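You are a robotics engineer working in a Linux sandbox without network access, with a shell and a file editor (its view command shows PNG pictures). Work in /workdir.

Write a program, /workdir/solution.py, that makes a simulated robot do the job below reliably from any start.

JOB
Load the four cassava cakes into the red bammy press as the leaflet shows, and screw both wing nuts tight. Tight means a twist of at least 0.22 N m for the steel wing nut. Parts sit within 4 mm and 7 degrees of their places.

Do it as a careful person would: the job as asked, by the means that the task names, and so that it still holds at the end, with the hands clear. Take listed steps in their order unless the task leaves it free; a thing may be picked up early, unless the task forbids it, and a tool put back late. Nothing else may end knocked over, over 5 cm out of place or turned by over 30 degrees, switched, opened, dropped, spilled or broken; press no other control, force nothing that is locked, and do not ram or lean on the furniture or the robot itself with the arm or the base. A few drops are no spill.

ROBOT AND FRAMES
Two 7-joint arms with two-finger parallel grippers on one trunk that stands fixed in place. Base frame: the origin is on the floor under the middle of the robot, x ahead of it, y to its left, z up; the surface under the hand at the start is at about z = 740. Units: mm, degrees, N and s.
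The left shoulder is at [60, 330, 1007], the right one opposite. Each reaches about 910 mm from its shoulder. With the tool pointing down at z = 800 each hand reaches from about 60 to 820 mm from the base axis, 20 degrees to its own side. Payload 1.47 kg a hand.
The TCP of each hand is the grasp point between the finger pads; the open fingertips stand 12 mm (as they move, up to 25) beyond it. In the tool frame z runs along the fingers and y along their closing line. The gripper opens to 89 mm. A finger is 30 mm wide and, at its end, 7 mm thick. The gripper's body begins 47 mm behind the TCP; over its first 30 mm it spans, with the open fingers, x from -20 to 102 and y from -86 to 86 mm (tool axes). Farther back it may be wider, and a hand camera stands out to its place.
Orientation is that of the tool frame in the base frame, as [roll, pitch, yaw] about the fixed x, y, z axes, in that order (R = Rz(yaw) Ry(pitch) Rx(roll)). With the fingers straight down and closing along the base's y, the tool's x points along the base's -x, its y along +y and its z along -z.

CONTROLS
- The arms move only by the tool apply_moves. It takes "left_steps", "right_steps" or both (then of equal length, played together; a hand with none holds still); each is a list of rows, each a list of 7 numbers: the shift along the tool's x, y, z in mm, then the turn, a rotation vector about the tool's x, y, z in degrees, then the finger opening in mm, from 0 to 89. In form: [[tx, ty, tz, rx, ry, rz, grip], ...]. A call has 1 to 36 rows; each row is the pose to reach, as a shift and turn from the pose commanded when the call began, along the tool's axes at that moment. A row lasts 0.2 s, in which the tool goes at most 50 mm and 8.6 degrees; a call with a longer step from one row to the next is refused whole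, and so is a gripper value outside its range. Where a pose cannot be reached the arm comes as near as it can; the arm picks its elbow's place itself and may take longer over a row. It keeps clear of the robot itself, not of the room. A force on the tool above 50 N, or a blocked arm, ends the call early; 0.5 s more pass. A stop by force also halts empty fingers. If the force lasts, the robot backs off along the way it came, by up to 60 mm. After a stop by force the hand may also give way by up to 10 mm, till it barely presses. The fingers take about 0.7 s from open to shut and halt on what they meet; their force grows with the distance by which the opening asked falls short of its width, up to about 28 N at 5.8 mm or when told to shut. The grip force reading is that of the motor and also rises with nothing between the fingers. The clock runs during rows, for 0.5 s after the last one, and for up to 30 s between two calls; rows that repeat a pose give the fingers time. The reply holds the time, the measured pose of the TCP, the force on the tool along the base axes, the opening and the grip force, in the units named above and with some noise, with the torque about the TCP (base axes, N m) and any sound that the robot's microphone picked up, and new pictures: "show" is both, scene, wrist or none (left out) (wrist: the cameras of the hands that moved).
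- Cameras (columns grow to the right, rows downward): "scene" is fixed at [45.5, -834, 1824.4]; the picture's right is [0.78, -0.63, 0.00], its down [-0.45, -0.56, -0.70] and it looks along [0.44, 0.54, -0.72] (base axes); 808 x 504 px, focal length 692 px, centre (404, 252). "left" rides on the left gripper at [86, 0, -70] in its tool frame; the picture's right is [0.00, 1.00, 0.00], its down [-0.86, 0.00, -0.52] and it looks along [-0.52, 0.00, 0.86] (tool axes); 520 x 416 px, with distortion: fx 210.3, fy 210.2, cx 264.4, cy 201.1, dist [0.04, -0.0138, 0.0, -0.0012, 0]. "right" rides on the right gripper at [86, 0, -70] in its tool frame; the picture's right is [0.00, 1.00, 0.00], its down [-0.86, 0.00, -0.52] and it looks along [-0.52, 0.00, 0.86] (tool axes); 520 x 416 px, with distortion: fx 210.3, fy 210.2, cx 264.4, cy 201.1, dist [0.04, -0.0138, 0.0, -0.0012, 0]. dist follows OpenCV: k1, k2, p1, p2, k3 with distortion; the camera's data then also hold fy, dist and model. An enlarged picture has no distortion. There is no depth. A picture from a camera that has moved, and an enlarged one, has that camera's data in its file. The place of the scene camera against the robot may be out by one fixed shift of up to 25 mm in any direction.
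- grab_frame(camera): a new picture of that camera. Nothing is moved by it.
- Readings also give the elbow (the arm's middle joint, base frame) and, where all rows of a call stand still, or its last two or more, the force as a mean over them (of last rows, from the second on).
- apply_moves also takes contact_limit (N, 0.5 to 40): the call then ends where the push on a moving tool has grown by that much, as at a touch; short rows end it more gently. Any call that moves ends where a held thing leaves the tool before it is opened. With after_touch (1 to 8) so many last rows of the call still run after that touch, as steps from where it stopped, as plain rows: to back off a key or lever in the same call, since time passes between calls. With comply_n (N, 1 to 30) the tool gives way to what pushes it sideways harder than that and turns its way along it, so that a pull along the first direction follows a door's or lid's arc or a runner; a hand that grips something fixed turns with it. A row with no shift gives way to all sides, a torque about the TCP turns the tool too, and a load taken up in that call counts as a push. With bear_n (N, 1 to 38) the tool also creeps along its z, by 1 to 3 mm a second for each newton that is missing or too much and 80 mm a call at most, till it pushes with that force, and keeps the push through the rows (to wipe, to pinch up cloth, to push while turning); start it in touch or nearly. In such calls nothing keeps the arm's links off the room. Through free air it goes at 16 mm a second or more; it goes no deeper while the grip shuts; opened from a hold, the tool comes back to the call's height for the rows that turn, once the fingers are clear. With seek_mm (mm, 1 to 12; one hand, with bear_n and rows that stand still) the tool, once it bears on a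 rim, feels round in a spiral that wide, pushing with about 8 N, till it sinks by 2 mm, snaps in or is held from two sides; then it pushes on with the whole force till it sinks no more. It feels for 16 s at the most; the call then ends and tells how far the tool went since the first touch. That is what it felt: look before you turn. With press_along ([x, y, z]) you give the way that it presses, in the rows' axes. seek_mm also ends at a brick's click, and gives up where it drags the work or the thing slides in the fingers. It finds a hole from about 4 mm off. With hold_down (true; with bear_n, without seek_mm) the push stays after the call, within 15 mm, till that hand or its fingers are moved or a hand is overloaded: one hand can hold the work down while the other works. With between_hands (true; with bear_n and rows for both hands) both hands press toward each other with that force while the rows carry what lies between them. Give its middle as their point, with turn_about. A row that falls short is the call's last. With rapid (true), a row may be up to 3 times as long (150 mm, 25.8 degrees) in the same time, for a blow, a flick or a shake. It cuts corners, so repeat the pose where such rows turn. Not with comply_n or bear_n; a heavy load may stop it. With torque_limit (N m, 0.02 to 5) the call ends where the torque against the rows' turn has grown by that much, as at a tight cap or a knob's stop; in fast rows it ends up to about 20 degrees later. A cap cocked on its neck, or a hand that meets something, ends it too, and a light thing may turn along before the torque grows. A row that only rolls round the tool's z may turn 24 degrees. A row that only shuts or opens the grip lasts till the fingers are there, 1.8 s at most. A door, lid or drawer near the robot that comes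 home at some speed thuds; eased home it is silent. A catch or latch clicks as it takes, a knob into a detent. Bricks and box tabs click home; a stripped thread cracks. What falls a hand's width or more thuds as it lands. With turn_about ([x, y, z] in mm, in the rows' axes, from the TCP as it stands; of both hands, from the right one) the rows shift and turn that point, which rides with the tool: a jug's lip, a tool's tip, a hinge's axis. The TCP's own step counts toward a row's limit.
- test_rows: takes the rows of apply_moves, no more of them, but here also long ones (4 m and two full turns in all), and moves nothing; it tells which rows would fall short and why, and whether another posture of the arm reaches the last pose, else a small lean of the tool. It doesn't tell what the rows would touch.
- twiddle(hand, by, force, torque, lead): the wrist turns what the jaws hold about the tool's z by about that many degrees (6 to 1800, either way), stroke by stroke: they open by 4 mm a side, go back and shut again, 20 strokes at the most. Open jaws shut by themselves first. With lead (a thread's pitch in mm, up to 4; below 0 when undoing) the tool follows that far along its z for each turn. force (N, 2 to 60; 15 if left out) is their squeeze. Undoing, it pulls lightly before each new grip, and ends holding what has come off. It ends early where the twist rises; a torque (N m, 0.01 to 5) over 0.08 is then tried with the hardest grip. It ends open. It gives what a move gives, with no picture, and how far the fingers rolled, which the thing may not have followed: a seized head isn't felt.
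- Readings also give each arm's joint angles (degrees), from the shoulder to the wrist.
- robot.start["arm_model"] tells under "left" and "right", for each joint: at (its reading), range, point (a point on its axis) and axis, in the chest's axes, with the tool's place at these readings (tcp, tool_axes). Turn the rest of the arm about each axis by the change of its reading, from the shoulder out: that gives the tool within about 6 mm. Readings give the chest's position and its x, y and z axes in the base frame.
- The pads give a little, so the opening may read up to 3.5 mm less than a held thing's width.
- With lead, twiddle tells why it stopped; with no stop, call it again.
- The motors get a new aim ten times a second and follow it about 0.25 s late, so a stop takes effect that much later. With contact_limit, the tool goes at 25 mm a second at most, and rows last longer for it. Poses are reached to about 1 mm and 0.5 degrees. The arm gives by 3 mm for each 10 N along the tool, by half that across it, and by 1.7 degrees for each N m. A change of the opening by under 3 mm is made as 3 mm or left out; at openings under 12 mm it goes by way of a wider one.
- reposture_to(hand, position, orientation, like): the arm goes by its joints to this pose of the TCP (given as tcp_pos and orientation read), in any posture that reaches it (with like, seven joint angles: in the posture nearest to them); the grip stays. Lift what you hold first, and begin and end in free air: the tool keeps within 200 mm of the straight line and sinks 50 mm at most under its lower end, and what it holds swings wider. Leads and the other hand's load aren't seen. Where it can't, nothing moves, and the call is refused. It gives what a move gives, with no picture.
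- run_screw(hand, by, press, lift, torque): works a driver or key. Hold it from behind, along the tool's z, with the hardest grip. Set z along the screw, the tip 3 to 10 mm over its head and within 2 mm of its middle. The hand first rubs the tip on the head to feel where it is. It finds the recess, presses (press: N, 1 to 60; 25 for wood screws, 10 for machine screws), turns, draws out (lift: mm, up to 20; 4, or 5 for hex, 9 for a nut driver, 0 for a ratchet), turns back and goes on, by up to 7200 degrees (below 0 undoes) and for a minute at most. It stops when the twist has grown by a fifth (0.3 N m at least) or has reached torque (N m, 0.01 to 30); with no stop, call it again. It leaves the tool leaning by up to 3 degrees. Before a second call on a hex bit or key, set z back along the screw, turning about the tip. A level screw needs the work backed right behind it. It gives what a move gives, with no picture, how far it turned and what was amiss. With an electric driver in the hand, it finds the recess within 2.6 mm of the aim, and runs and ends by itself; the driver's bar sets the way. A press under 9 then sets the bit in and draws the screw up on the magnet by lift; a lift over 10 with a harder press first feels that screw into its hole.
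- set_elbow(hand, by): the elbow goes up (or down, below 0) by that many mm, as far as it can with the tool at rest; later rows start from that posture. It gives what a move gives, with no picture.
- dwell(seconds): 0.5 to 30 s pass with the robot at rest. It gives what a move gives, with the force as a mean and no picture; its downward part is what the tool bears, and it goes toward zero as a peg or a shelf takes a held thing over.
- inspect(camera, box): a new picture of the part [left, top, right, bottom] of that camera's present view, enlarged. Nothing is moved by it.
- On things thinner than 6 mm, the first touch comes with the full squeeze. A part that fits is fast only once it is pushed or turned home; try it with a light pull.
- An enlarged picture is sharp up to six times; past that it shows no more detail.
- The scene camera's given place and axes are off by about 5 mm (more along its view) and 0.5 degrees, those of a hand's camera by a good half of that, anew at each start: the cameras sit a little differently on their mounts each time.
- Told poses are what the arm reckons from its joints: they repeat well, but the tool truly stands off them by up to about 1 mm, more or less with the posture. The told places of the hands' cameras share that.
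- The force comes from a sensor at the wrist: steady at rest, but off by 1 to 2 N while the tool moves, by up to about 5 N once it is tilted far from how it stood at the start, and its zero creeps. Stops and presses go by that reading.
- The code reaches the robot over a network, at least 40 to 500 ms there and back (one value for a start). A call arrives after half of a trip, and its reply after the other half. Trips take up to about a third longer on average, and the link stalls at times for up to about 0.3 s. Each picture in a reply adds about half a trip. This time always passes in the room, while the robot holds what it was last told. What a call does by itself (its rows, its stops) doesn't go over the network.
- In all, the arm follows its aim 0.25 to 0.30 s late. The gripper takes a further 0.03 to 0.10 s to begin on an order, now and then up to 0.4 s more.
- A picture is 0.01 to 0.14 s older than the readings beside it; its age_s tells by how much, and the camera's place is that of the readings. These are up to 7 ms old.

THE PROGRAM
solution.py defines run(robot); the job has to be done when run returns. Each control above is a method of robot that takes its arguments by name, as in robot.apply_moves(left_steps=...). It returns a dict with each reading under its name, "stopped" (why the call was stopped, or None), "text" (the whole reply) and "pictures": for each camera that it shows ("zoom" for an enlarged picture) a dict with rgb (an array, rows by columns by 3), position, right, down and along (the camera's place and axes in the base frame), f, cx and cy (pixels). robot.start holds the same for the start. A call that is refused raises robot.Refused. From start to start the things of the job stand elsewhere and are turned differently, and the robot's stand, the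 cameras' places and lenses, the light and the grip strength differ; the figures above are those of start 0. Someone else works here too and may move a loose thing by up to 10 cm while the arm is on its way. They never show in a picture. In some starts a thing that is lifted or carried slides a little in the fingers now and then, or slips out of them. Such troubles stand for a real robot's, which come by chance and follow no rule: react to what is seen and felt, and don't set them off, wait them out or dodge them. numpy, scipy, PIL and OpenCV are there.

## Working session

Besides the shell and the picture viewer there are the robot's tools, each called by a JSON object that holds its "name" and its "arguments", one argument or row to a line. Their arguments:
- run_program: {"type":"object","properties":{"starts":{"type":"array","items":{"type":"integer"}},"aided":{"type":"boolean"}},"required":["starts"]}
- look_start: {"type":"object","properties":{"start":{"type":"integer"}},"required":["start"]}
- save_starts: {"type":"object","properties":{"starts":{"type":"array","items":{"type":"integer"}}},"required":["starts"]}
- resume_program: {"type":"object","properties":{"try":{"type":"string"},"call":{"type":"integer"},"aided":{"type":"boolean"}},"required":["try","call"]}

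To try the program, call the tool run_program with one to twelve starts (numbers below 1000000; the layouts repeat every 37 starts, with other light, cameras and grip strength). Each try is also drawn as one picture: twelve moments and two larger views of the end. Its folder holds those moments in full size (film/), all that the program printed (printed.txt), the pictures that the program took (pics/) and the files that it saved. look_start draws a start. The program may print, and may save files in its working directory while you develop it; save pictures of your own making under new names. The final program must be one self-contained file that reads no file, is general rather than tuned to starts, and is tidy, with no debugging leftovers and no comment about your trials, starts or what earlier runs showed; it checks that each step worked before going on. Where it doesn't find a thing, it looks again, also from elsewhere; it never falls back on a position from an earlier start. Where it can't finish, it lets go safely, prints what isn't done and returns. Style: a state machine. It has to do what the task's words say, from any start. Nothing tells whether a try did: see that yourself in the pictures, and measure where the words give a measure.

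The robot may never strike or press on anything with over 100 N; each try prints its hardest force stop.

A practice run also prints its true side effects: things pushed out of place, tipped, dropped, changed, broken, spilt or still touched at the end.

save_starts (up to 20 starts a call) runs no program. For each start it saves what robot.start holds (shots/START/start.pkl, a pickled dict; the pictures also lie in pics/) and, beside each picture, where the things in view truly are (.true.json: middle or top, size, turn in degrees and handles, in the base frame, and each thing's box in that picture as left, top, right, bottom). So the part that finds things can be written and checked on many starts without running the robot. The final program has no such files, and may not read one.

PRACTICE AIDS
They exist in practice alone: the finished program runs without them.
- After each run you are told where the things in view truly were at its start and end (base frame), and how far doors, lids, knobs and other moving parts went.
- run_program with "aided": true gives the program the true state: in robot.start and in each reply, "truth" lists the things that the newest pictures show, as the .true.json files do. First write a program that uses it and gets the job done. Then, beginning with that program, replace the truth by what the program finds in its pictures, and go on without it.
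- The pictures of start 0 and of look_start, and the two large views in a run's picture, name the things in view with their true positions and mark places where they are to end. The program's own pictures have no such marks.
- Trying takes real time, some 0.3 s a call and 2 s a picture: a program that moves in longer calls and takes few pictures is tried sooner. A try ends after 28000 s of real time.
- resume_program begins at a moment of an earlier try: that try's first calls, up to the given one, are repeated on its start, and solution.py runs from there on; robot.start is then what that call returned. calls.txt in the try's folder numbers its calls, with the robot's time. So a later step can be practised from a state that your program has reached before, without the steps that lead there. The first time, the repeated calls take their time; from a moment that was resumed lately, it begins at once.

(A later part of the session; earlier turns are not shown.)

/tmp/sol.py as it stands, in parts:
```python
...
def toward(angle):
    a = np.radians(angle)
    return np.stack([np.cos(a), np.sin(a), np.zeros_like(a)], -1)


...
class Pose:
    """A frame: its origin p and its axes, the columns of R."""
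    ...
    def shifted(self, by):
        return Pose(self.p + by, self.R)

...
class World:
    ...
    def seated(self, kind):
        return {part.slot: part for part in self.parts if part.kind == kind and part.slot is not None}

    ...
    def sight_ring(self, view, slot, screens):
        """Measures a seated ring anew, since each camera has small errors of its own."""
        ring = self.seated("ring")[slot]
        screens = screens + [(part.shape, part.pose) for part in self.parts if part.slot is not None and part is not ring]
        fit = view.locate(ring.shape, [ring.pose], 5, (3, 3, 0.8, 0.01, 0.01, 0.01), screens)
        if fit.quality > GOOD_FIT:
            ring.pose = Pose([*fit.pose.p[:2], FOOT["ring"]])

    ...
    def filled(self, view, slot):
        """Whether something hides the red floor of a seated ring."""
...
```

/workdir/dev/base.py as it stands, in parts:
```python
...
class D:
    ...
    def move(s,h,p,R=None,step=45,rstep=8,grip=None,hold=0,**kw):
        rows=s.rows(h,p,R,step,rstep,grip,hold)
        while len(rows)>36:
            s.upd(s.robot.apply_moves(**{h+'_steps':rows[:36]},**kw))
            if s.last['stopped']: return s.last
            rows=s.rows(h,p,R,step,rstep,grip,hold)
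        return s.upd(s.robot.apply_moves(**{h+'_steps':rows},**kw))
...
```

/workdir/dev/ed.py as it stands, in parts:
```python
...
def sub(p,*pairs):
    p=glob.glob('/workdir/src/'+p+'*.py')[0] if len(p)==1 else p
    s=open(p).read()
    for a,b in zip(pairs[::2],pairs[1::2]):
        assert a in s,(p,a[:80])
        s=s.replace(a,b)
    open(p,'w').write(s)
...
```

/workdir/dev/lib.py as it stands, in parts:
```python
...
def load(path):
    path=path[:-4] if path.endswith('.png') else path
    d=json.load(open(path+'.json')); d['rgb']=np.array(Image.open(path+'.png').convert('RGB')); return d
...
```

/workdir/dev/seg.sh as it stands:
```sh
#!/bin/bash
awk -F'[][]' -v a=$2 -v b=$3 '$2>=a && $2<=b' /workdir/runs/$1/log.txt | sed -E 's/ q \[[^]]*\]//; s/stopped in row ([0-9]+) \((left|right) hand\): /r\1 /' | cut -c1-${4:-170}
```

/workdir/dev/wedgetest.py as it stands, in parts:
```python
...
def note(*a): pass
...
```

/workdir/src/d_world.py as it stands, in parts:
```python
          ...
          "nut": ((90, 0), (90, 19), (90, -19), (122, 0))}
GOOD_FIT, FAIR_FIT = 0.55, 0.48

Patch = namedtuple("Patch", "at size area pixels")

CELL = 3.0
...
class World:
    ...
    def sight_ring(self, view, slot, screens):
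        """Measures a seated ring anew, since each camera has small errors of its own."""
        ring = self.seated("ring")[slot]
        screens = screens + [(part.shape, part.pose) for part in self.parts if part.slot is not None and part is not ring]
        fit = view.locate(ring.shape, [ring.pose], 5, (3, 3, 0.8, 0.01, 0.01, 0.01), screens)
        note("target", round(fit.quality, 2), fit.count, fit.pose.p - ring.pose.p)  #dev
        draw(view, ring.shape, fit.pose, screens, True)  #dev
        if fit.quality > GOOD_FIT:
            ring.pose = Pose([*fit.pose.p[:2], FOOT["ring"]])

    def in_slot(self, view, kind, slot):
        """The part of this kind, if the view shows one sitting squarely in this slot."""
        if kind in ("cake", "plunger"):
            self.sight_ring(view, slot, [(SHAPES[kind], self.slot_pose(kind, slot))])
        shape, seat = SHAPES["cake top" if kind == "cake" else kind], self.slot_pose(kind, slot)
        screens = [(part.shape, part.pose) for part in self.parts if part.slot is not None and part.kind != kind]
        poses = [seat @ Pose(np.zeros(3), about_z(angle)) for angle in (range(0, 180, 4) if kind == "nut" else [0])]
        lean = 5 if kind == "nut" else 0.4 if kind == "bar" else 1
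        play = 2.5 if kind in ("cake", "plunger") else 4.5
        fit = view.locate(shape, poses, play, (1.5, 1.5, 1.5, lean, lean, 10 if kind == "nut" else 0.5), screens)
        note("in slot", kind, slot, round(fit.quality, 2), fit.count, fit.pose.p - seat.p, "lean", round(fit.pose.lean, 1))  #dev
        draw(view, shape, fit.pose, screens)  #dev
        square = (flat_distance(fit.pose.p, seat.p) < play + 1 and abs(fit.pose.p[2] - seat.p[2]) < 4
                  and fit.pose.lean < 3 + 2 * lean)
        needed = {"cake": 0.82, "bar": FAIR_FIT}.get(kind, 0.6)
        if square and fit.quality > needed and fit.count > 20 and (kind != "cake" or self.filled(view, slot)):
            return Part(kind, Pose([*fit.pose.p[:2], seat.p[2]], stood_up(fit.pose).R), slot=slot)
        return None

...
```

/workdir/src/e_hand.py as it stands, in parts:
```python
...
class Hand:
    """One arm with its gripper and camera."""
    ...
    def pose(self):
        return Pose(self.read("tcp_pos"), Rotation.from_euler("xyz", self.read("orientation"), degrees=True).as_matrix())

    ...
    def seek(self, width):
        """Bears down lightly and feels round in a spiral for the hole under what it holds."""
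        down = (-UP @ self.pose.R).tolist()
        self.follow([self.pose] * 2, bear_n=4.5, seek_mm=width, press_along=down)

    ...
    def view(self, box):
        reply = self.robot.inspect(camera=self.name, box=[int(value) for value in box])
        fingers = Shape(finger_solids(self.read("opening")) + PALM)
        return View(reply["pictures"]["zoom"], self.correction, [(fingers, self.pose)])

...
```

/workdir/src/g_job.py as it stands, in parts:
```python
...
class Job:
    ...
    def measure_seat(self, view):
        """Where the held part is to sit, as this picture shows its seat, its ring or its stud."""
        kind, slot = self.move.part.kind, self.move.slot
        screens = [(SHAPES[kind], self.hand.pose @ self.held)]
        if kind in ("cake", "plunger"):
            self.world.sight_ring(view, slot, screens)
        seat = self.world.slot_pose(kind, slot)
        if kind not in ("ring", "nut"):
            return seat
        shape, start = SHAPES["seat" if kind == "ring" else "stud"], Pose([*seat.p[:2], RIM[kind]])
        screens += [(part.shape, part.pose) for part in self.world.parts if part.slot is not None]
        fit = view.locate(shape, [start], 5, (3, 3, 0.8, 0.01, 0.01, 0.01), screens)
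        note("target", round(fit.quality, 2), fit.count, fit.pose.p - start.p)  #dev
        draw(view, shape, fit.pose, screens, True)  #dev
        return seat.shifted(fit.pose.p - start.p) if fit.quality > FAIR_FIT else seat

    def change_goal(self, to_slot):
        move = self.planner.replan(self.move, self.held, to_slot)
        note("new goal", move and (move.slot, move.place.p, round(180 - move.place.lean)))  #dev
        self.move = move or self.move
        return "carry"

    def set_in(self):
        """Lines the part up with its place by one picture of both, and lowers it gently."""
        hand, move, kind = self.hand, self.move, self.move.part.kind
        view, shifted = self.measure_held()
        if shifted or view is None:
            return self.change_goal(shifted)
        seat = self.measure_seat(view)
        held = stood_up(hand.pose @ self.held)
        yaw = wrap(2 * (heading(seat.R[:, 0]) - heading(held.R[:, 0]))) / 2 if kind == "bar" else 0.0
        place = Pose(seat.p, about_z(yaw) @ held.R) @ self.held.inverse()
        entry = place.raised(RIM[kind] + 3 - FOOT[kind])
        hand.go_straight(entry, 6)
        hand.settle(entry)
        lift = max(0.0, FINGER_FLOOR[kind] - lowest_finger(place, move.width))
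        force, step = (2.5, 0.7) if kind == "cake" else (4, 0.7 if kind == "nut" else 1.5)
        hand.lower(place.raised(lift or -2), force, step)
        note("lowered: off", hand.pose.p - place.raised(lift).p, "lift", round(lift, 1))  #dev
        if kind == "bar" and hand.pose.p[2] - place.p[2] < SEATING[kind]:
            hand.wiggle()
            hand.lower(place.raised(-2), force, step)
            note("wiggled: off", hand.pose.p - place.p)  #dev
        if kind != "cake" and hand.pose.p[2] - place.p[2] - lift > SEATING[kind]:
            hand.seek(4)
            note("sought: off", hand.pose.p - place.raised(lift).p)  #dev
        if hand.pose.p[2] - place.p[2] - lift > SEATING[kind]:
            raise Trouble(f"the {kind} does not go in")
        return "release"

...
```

```bash
cd /workdir; for s in 1 9 0 2; do python - $s <<'P'
import sys,json,glob
s=sys.argv[1]
for f in glob.glob(f'/workdir/shots/{s}/**/*scene*.true.json',recursive=True):
    d=json.load(open(f))
    items=d if isinstance(d,list) else d.get('things',d)
    for t in (items if isinstance(items,list) else items.items()):
        if 'leaflet' in str(t) or 'press' in str(t)[:60]: print(s,str(t)[:260])
P
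done; dev/seg.sh 034_start186 1 20 150; dev/seg.sh 028_start125 308 320 170;  dev/seg.sh 034_start152 298 308 170
```

```text
1 {'name': 'press ring', 'centre': [460.0, 217.0, 758.0], 'size': [51.0, 51.0, 36.0], 'yaw': 165.0, 'tilt': 0, 'foot_top_z': [740.0, 776.0], 'box': [252, 228, 278, 256]}
1 {'name': 'press ring', 'centre': [640.0, 84.0, 758.0], 'size': [51.0, 51.0, 36.0], 'yaw': -92.0, 'tilt': 0, 'foot_top_z': [740.0, 776.0], 'box': [347, 194, 371, 221]}
1 {'name': 'press ring', 'centre': [723.0, 225.0, 758.0], 'size': [51.0, 51.0, 36.0], 'yaw': -168.0, 'tilt': 0, 'foot_top_z': [740.0, 776.0], 'box': [316, 138, 339, 165]}
1 {'name': 'press ring', 'centre': [538.0, 150.0, 758.0], 'size': [51.0, 51.0, 36.0], 'yaw': 148.0, 'tilt': 0, 'foot_top_z': [740.0, 776.0], 'box': [297, 215, 322, 243]}
1 {'name': 'press bar', 'centre': [487.0, -240.0, 749.0], 'size': [344.0, 34.0, 18.0], 'yaw': 83.0, 'tilt': 0, 'foot_top_z': [740.0, 758.0], 'box': [416, 318, 521, 395]}
9 {'name': 'press ring', 'centre': [556.0, 304.0, 758.0], 'size': [51.0, 51.0, 36.0], 'yaw': 85.0, 'tilt': 0, 'foot_top_z': [740.0, 776.0], 'box': [238, 415, 273, 450]}
9 {'name': 'press ring', 'centre': [608.0, 234.0, 758.0], 'size': [51.0, 51.0, 36.0], 'yaw': 50.0, 'tilt': 0, 'foot_top_z': [740.0, 776.0], 'box': [257, 361, 294, 397]}
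9 {'name': 'press ring', 'centre': [668.0, 298.0, 758.0], 'size': [51.0, 51.0, 36.0], 'yaw': 38.0, 'tilt': 0, 'foot_top_z': [740.0, 776.0], 'box': [202, 355, 240, 392]}
9 {'name': 'press ring', 'centre': [704.0, 78.0, 758.0], 'size': [51.0, 51.0, 36.0], 'yaw': -157.0, 'tilt': 0, 'foot_top_z': [740.0, 776.0], 'box': [305, 258, 338, 294]}
9 {'name': 'press bar', 'centre': [441.0, -100.0, 749.0], 'size': [344.0, 34.0, 18.0], 'yaw': 74.0, 'tilt': 0, 'foot_top_z': [740.0, 758.0], 'box': [403, 317, 521, 386]}
0 {'name': 'press ring', 'centre': [602.0, 244.0, 758.0], 'size': [51.0, 51.0, 36.0], 'yaw': 135.0, 'tilt': 0, 'foot_top_z': [740.0, 776.0], 'box': [288, 186, 311, 212]}
0 {'name': 'press ring', 'centre': [437.0, 197.0, 758.0], 'size': [51.0, 51.0, 36.0], 'yaw': -73.0, 'tilt': 0, 'foot_top_z': [740.0, 776.0], 'box': [234, 228, 261, 256]}
0 {'name': 'press ring', 'centre': [707.0, 251.0, 758.0], 'size': [51.0, 51.0, 36.0], 'yaw': 71.0, 'tilt': 0, 'foot_top_z': [740.0, 776.0], 'box': [324, 166, 346, 191]}
0 {'name': 'press ring', 'centre': [498.0, 281.0, 758.0], 'size': [51.0, 51.0, 36.0], 'yaw': -44.0, 'tilt': 0, 'foot_top_z': [740.0, 776.0], 'box': [240, 196, 265, 223]}
0 {'name': 'press bar', 'centre': [467.0, -141.0, 749.0], 'size': [344.0, 34.0, 18.0], 'yaw': -91.0, 'tilt': 0, 'foot_top_z': [740.0, 758.0], 'box': [295, 275, 411, 402]}
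2 {'name': 'press ring', 'centre': [418.0, 190.0, 758.0], 'size': [51.0, 51.0, 36.0], 'yaw': -44.0, 'tilt': 0, 'foot_top_z': [740.0, 776.0], 'box': [203, 217, 235, 249]}
2 {'name': 'press ring', 'centre': [502.0, 79.0, 758.0], 'size': [51.0, 51.0, 36.0], 'yaw': -72.0, 'tilt': 0, 'foot_top_z': [740.0, 776.0], 'box': [276, 226, 307, 259]}
2 {'name': 'press ring', 'centre': [573.0, 273.0, 758.0], 'size': [51.0, 51.0, 36.0], 'yaw': -170.0, 'tilt': 0, 'foot_top_z': [740.0, 776.0], 'box': [254, 170, 282, 199]}
2 {'name': 'press ring', 'centre': [681.0, 169.0, 758.0], 'size': [51.0, 51.0, 36.0], 'yaw': 145.0, 'tilt': 0, 'foot_top_z': [740.0, 776.0], 'box': [328, 172, 354, 201]}
2 {'name': 'press bar', 'centre': [429.0, -227.0, 749.0], 'size': [344.0, 34.0, 18.0], 'yaw': 86.0, 'tilt': 0, 'foot_top_z': [740.0, 758.0], 'box': [295, 292, 450, 454]}
[1] r repos 0  t3 [560.0, -579.0, 1056.8] [180.0, 0.0, 63.4] F [-0.1, 0.2, -0.2] op  88.8 0.1 
[2] l apply 20  t8 [560.3, 579.7, 1056.1] [179.8, -0.1, -63.6] F [-0.1, 0.1, 0.1] op 88.8 88.8 0.0 
[3] l repos 0  t9 [560.0, 579.6, 1057.0] [180.0, 0.3, -63.6] F [-0.1, 0.3, 0.0] op  88.8 0.1 
[4] l apply 18  t14 [482.5, 263.6, 1084.8] [-179.7, 0.1, -164.5] F [0.5, 0.3, 0.0] op 89.0 88.8 0.0 
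[5] l inspect [10, 15, 270, 223]
[6] l inspect [250, 15, 510, 223]
[7] l apply 9  t16 [666.8, 203.1, 1067.1] [-180.0, 20.1, -170.9] F [1.8, 1.1, -0.5] op 89.0 88.8 0.1 
[8] l inspect [10, 15, 270, 223]
[9] l inspect [250, 15, 510, 223]
[10] l apply 19  t21 [559.2, 580.5, 1057.1] [179.9, -0.1, -63.2] F [0.3, -0.1, 0.0] op 89.0 88.8 0.1 
[11] r apply 21  t26 [493.0, -130.1, 1082.9] [-180.0, 0.0, -179.4] F [0.3, 0.4, -0.3] op 89.0 88.8 0.0 
[12] r inspect [10, 15, 270, 223]
[13] r inspect [250, 15, 510, 223]
[14] r apply 8  t29 [674.8, -160.7, 1067.5] [-179.9, 20.0, 174.5] F [0.5, 0.4, -0.3] op 89.0 88.8 0.0 
[15] r inspect [10, 15, 270, 223]
[16] r inspect [250, 15, 510, 223]
[17] r apply 14  t33 [681.5, -513.7, 1080.9] [-179.9, 10.1, 144.3] F [-0.1, 0.5, -0.4] op 89.0 88.8 0.2 
[18] r inspect [10, 15, 270, 223]
[19] r inspect [250, 15, 510, 223]
[20] r apply 9  t36 [468.4, -529.5, 1083.2] [179.9, 0.1, 129.6] F [0.2, 0.8, -0.5] op 89.0 88.8 0.0 
[308] r apply 3  t680 [596.9, 85.6, 768.2] [-179.9, -0.1, -48.8] F [-0.2, -0.6, 0.3] op 9.0 17.9 22.6 
[308] == carry real 685
[309] r apply 25  t686 [592.0, -363.9, 901.6] [-180.0, 0.3, -90.0] F [-0.4, -0.4, -0.8] op 9.0 17.9 22.0 
[309] == set_in real 692
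[310] r inspect [147, 148, 377, 332]
[310] # held 0.89 147 [-1.31 -0.06  1.63] lean 0.8
[310] # target 0.94 32 [-0.12  0.32  0.03]
[311] r apply 5  t689 [592.5, -366.1, 882.5] [179.5, -0.3, -90.0] F [-0.4, -0.5, -0.5] op 9.0 17.9 22.0 
[312] r apply 12 {'contact_limit': 4} t692 [593.0, -366.4, 877.3] [179.5, -0.3, -90.0] F [-0.2, -0.4, 0.0] op 9.0 17.9 22.5 r12 the force on the tool changed by as much a
[312] # lowered: off [ 0.23 -0.52  0.83] lift 0.0
[312] == release real 698
[313] r apply 1  t693 [593.1, -366.4, 877.4] [179.5, -0.3, -90.0] F [-0.4, -0.4, -0.4] op 26.0 26.0 0.1 
[314] r apply 9  t696 [593.1, -366.4, 937.3] [179.5, -0.3, -90.0] F [-0.4, -0.6, -0.5] op 26.0 26.0 0.0 
[314] == check real 701
[315] r inspect [187, 142, 337, 262]
[315] # in slot nut 0 0.88 155 [ 0.14 -1.27  0.78] lean 7.1
[315] == choose real 701
[315] == screw real 701
[316] r apply 24  t702 [592.6, -365.5, 924.5] [179.8, -0.1, 58.1] F [-0.4, -0.5, -0.4] op 52.0 52.0 0.0 
[317] r apply 6  t704 [593.3, -366.0, 921.8] [180.0, 0.4, 90.2] F [-0.3, -0.5, -0.3] op 52.0 52.0 0.0 
[318] r inspect [196, 157, 326, 261]
[318] # nut 0 0.72 144 [ 593.11 -366.4   849.41] 90 lean 3.3
[319] r apply 3  t706 [592.4, -365.7, 904.0] [-180.0, -0.1, 90.1] F [-0.2, -0.5, -0.3] op 52.0 52.0 0.0 
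[320] r apply 2  t707 [593.7, -367.2, 903.2] [-180.0, -0.1, 90.1] F [-0.2, -0.4, -0.2] op 52.0 52.0 0.1 
[298] l apply 11 {'contact_limit': 6} t679 [542.2, 152.0, 768.0] [-179.8, -0.1, -100.3] F [0.3, 0.1, 0.2] op 53.5 54.0 0.1 
[299] l apply 3  t681 [542.0, 152.1, 768.0] [179.9, -0.1, -100.3] F [-0.1, 0.0, 0.5] op 30.5 39.6 22.3 
[299] == carry real 591
[300] l apply 14  t685 [626.9, -23.9, 903.4] [-179.8, 0.0, -110.1] F [0.0, -0.1, -0.1] op 30.5 39.6 22.6 
[300] == set_in real 594
[301] l inspect [147, 146, 377, 330]
[301] # held 0.88 131 [-1.27  0.8   1.52] lean 0.6
[301] # target 0.93 28 [-0.92 -1.75 -0.  ]
[302] l apply 5  t688 [628.2, -25.1, 881.7] [179.7, -0.6, -110.0] F [0.0, -0.2, 0.0] op 30.5 39.6 22.6 
[303] l apply 2  t689 [627.5, -25.5, 882.3] [-179.8, -0.5, -110.0] F [0.0, 0.3, 0.3] op 30.5 39.6 22.6 
[304] l apply 12 {'contact_limit': 4} t692 [627.5, -25.8, 877.6] [-179.7, -0.7, -110.3] F [-0.2, 0.1, 0.8] op 30.5 39.6 22.5 r12 the force on the tool changed by as much 
[304] # lowered: off [-0.1  -0.31  1.47] lift 0.0
[304] == release real 601
[305] l apply 1  t694 [627.5, -25.8, 877.6] [-179.7, -0.7, -110.3] F [0.0, 0.0, 0.3] op 47.5 47.5 0.0 
[306] l apply 9  t696 [628.1, -25.5, 938.1] [-179.7, -0.7, -110.4] F [0.2, 0.1, 0.2] op 47.5 47.5 0.2 
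[306] == check real 604
[307] l inspect [189, 142, 339, 262]
[307] # in slot nut 1 0.29 140 [ 4.12  2.1  -0.27] lean 0.4
[307] == search real 605
[308] l apply 6  t700 [628.0, 7.2, 1001.3] [180.0, -10.1, -92.3] F [0.4, 0.2, 0.5] op 89.0 88.4 0.0 
```

```bash
cd /workdir; cat dev/ed.py; cat dev/res.sh; cat dev/devsol.py; cat solution.py; sed -n '/def replan/,/^    def /p' src/f_plan.py
```

```text
import glob
def sub(p,*pairs):
    p=glob.glob('/workdir/src/'+p+'*.py')[0] if len(p)==1 else p
    s=open(p).read()
    for a,b in zip(pairs[::2],pairs[1::2]):
        assert a in s,(p,a[:80])
        s=s.replace(a,b)
    open(p,'w').write(s)
def between(p,a,b,new):
    p=glob.glob('/workdir/src/'+p+'*.py')[0]
    s=open(p).read(); i=s.index(a); j=s.index(b,i) if b else len(s)
    open(p,'w').write(s[:i]+new+s[j:])
#!/bin/bash
# res.sh [pickle] [kinds] -> writes the dev solution.py, resuming from that state / only those kinds
cp /workdir/dev/devsol.py /workdir/solution.py
[ -n "$1" ] && sed -i "s#^RESUME=None#RESUME='$(realpath $1)'#" /workdir/solution.py
[ -n "$2" ] && sed -i "s#^ONLY=None#ONLY='$2'#" /workdir/solution.py
grep -E '^(RESUME|ONLY)' /workdir/solution.py
import sys; sys.path.insert(0,'/workdir/dev')
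import harness
from harness import *
sources(globals()); harness.NS=globals()
RESUME=None
ONLY=None
if ONLY:
    Job.next_kind=lambda self: next((k for k in ONLY.split(',') if self.world.free_slots(k)),None)
    Job.screw=lambda self: None
    Job.finish=lambda self: print('left',[k for k in ONLY.split(',') if self.world.free_slots(k)])
def run(robot):
    robot=Spy(robot)
    if RESUME:
        old,state=restore(RESUME)
        fresh=Job.__new__(Job); r=type('R',(),{'start':old.hands[0].readings})(); Job.__init__(fresh,r)
        for k,v in vars(fresh).items():
            if not hasattr(old,k): setattr(old,k,v)
        for h,g in zip(old.hands,fresh.hands):
            h.parking=g.parking
            for k,v in vars(g).items():
                if not hasattr(h,k): setattr(h,k,v)
        for p in old.world.parts:
            if not hasattr(p,'propped'): p.propped=False
        old.run(state)
    else: Job(robot).run()
    print('real',round(time.time()-robot.t0),round(robot.real),'calls',robot.n)
import sys; sys.path.insert(0,'/workdir/dev')
import harness
from harness import *
sources(globals()); harness.NS=globals()
RESUME=None
ONLY=None
if ONLY:
    Job.next_kind=lambda self: next((k for k in ONLY.split(',') if self.world.free_slots(k)),None)
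    Job.screw=lambda self: None
    Job.finish=lambda self: print('left',[k for k in ONLY.split(',') if self.world.free_slots(k)])
def run(robot):
    robot=Spy(robot)
    if RESUME:
        old,state=restore(RESUME)
        fresh=Job.__new__(Job); r=type('R',(),{'start':old.hands[0].readings})(); Job.__init__(fresh,r)
        for k,v in vars(fresh).items():
            if not hasattr(old,k): setattr(old,k,v)
        for h,g in zip(old.hands,fresh.hands):
            h.parking=g.parking
            for k,v in vars(g).items():
                if not hasattr(h,k): setattr(h,k,v)
        for p in old.world.parts:
            if not hasattr(p,'propped'): p.propped=False
        old.run(state)
    else: Job(robot).run()
    print('real',round(time.time()-robot.t0),round(robot.real),'calls',robot.n)
_run=run
def run(robot):
    k=int(abs(robot.start['right_tcp_pos'][0])*10)%3; print('hook',k)
    if k!=1:
        def screw(self):
            order=sorted(set(self.world.seated("nut")) - self.run_down, reverse=self.hand.side > 0)
            for slot,h in zip(order,(-1.8,4.5)):
                self.turn_nut(slot, BAR_TOP + h, 22.5, 0.7 * TIGHT); self.run_down.add(slot)
            if order: self.tight={order[0]}; self.turn_nut(order[0],BAR_TOP-3,5,0.5)
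            return "tighten"
        Job.screw=screw
    _run(robot)
    def replan(self, move, held, to_slot):
        """A new goal for a part that has shifted in the fingers, or that would not go in."""
        self.known = {}
        hand, part, grip = move.hand, move.part, Grip(0, held.inverse(), move.width)
        pose = hand.pose @ held
        spots = self.spots(part, pose.p)[:6]
        choices = ([self.slot_goal(part.kind, move.slot, grip)] if to_slot else [],
                   self.standing_goals(part, grip, spots),
                   [self.table_goal(part, pose.R, spot, grip, cost=cost) for cost, spot in spots])
        for goals in choices:
            moves = []
            for goal in goals:
                costs, positions, axes = self.stances(hand, goal.pose @ grip.tool, goal.pose.p, goal.turns, move.width + 8)
                costs = costs + goal.cost + 0.1 * np.abs(hand.twist_of(positions, axes) - hand.twist)
                best = costs.argmin()
                moves.append(move._replace(cost=costs[best], place=Pose(positions[best], axes[best]), slot=goal.slot))
            if any(np.isfinite(option.cost) for option in moves):
                return min(moves, key=lambda option: option.cost)
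        return None

    def upright_stance(self, tool, turns, opening, without=None):
```

```bash
cd /workdir; python - <<'P'
import sys; sys.path.insert(0,'dev')
from ed import *
sub('d','''GOOD_FIT, FAIR_FIT = 0.55, 0.48
''','''GOOD_FIT, FAIR_FIT = 0.55, 0.48
# A part counts as being in its slot only if so many points of its outline are in view.
LEAST_OUTLINE = {"ring": 100, "cake": 25, "plunger": 60, "bar": 100, "nut": 70}
''',
'''        """Measures a seated ring anew, since each camera has small errors of its own."""
        ring = self.seated("ring")[slot]
''','''        """Measures a seated ring anew, since each camera has small errors of its own; False if it is not there."""
        ring = self.seated("ring").get(slot)
        if ring is None:
            return False
''',
'''            ring.pose = Pose([*fit.pose.p[:2], FOOT["ring"]])
''','''            ring.pose = Pose([*fit.pose.p[:2], FOOT["ring"]])
        return fit.quality > GOOD_FIT or fit.count < LEAST_OUTLINE["ring"]
''',
'''        needed = {"cake": 0.82, "bar": FAIR_FIT}.get(kind, 0.6)
        if square and fit.quality > needed and fit.count > 20 and (kind != "cake" or self.filled(view, slot)):
''','''        clear = fit.quality > {"cake": 0.82, "bar": FAIR_FIT}.get(kind, 0.6) and fit.count > LEAST_OUTLINE[kind]
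        if square and clear and (kind != "cake" or self.filled(view, slot)):
''')
sub('g','''        """Where the held part is to sit, as this picture shows its seat, its ring or its stud."""
''','''        """Where the held part is to sit, as this picture shows its seat, its stud or its ring (None: no ring)."""
''','''        if kind in ("cake", "plunger"):
            self.world.sight_ring(view, slot, screens)
        seat''','''        if kind in ("cake", "plunger") and not self.world.sight_ring(view, slot, screens):
            return None
        seat''',
'''        seat = self.measure_seat(view)
''','''        seat = self.measure_seat(view)
        if seat is None:
            self.world.parts = [part for part in self.world.parts if (part.kind, part.slot) != ("ring", move.slot)]
            return self.change_goal(False)
''',
'''        if kind != "cake" and hand.pose.p[2] - place.p[2] - lift > SEATING[kind]:
            hand.seek(4)''','''        if kind == "nut" or kind != "cake" and hand.pose.p[2] - place.p[2] - lift > SEATING[kind]:
            hand.seek(4)''')
P
dev/res.sh "" nut; cat >> solution.py <<'P'
_ms=Job.measure_seat
_rng=np.random.default_rng()
def ms(self,view):
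    s=_ms(self,view)
    d=toward(_rng.uniform(0,360))*_rng.choice([0,0.8,1.3,1.8]); note("forced",d)
    return s.shifted(d)
Job.measure_seat=ms
_sk=Hand.seek
def sk(self,w):
    _sk(self,w); note("seektext",self.readings['text'][:330].replace('\n',' '))
Hand.seek=sk
P
```

```text
RESUME=None
ONLY='nut'
```

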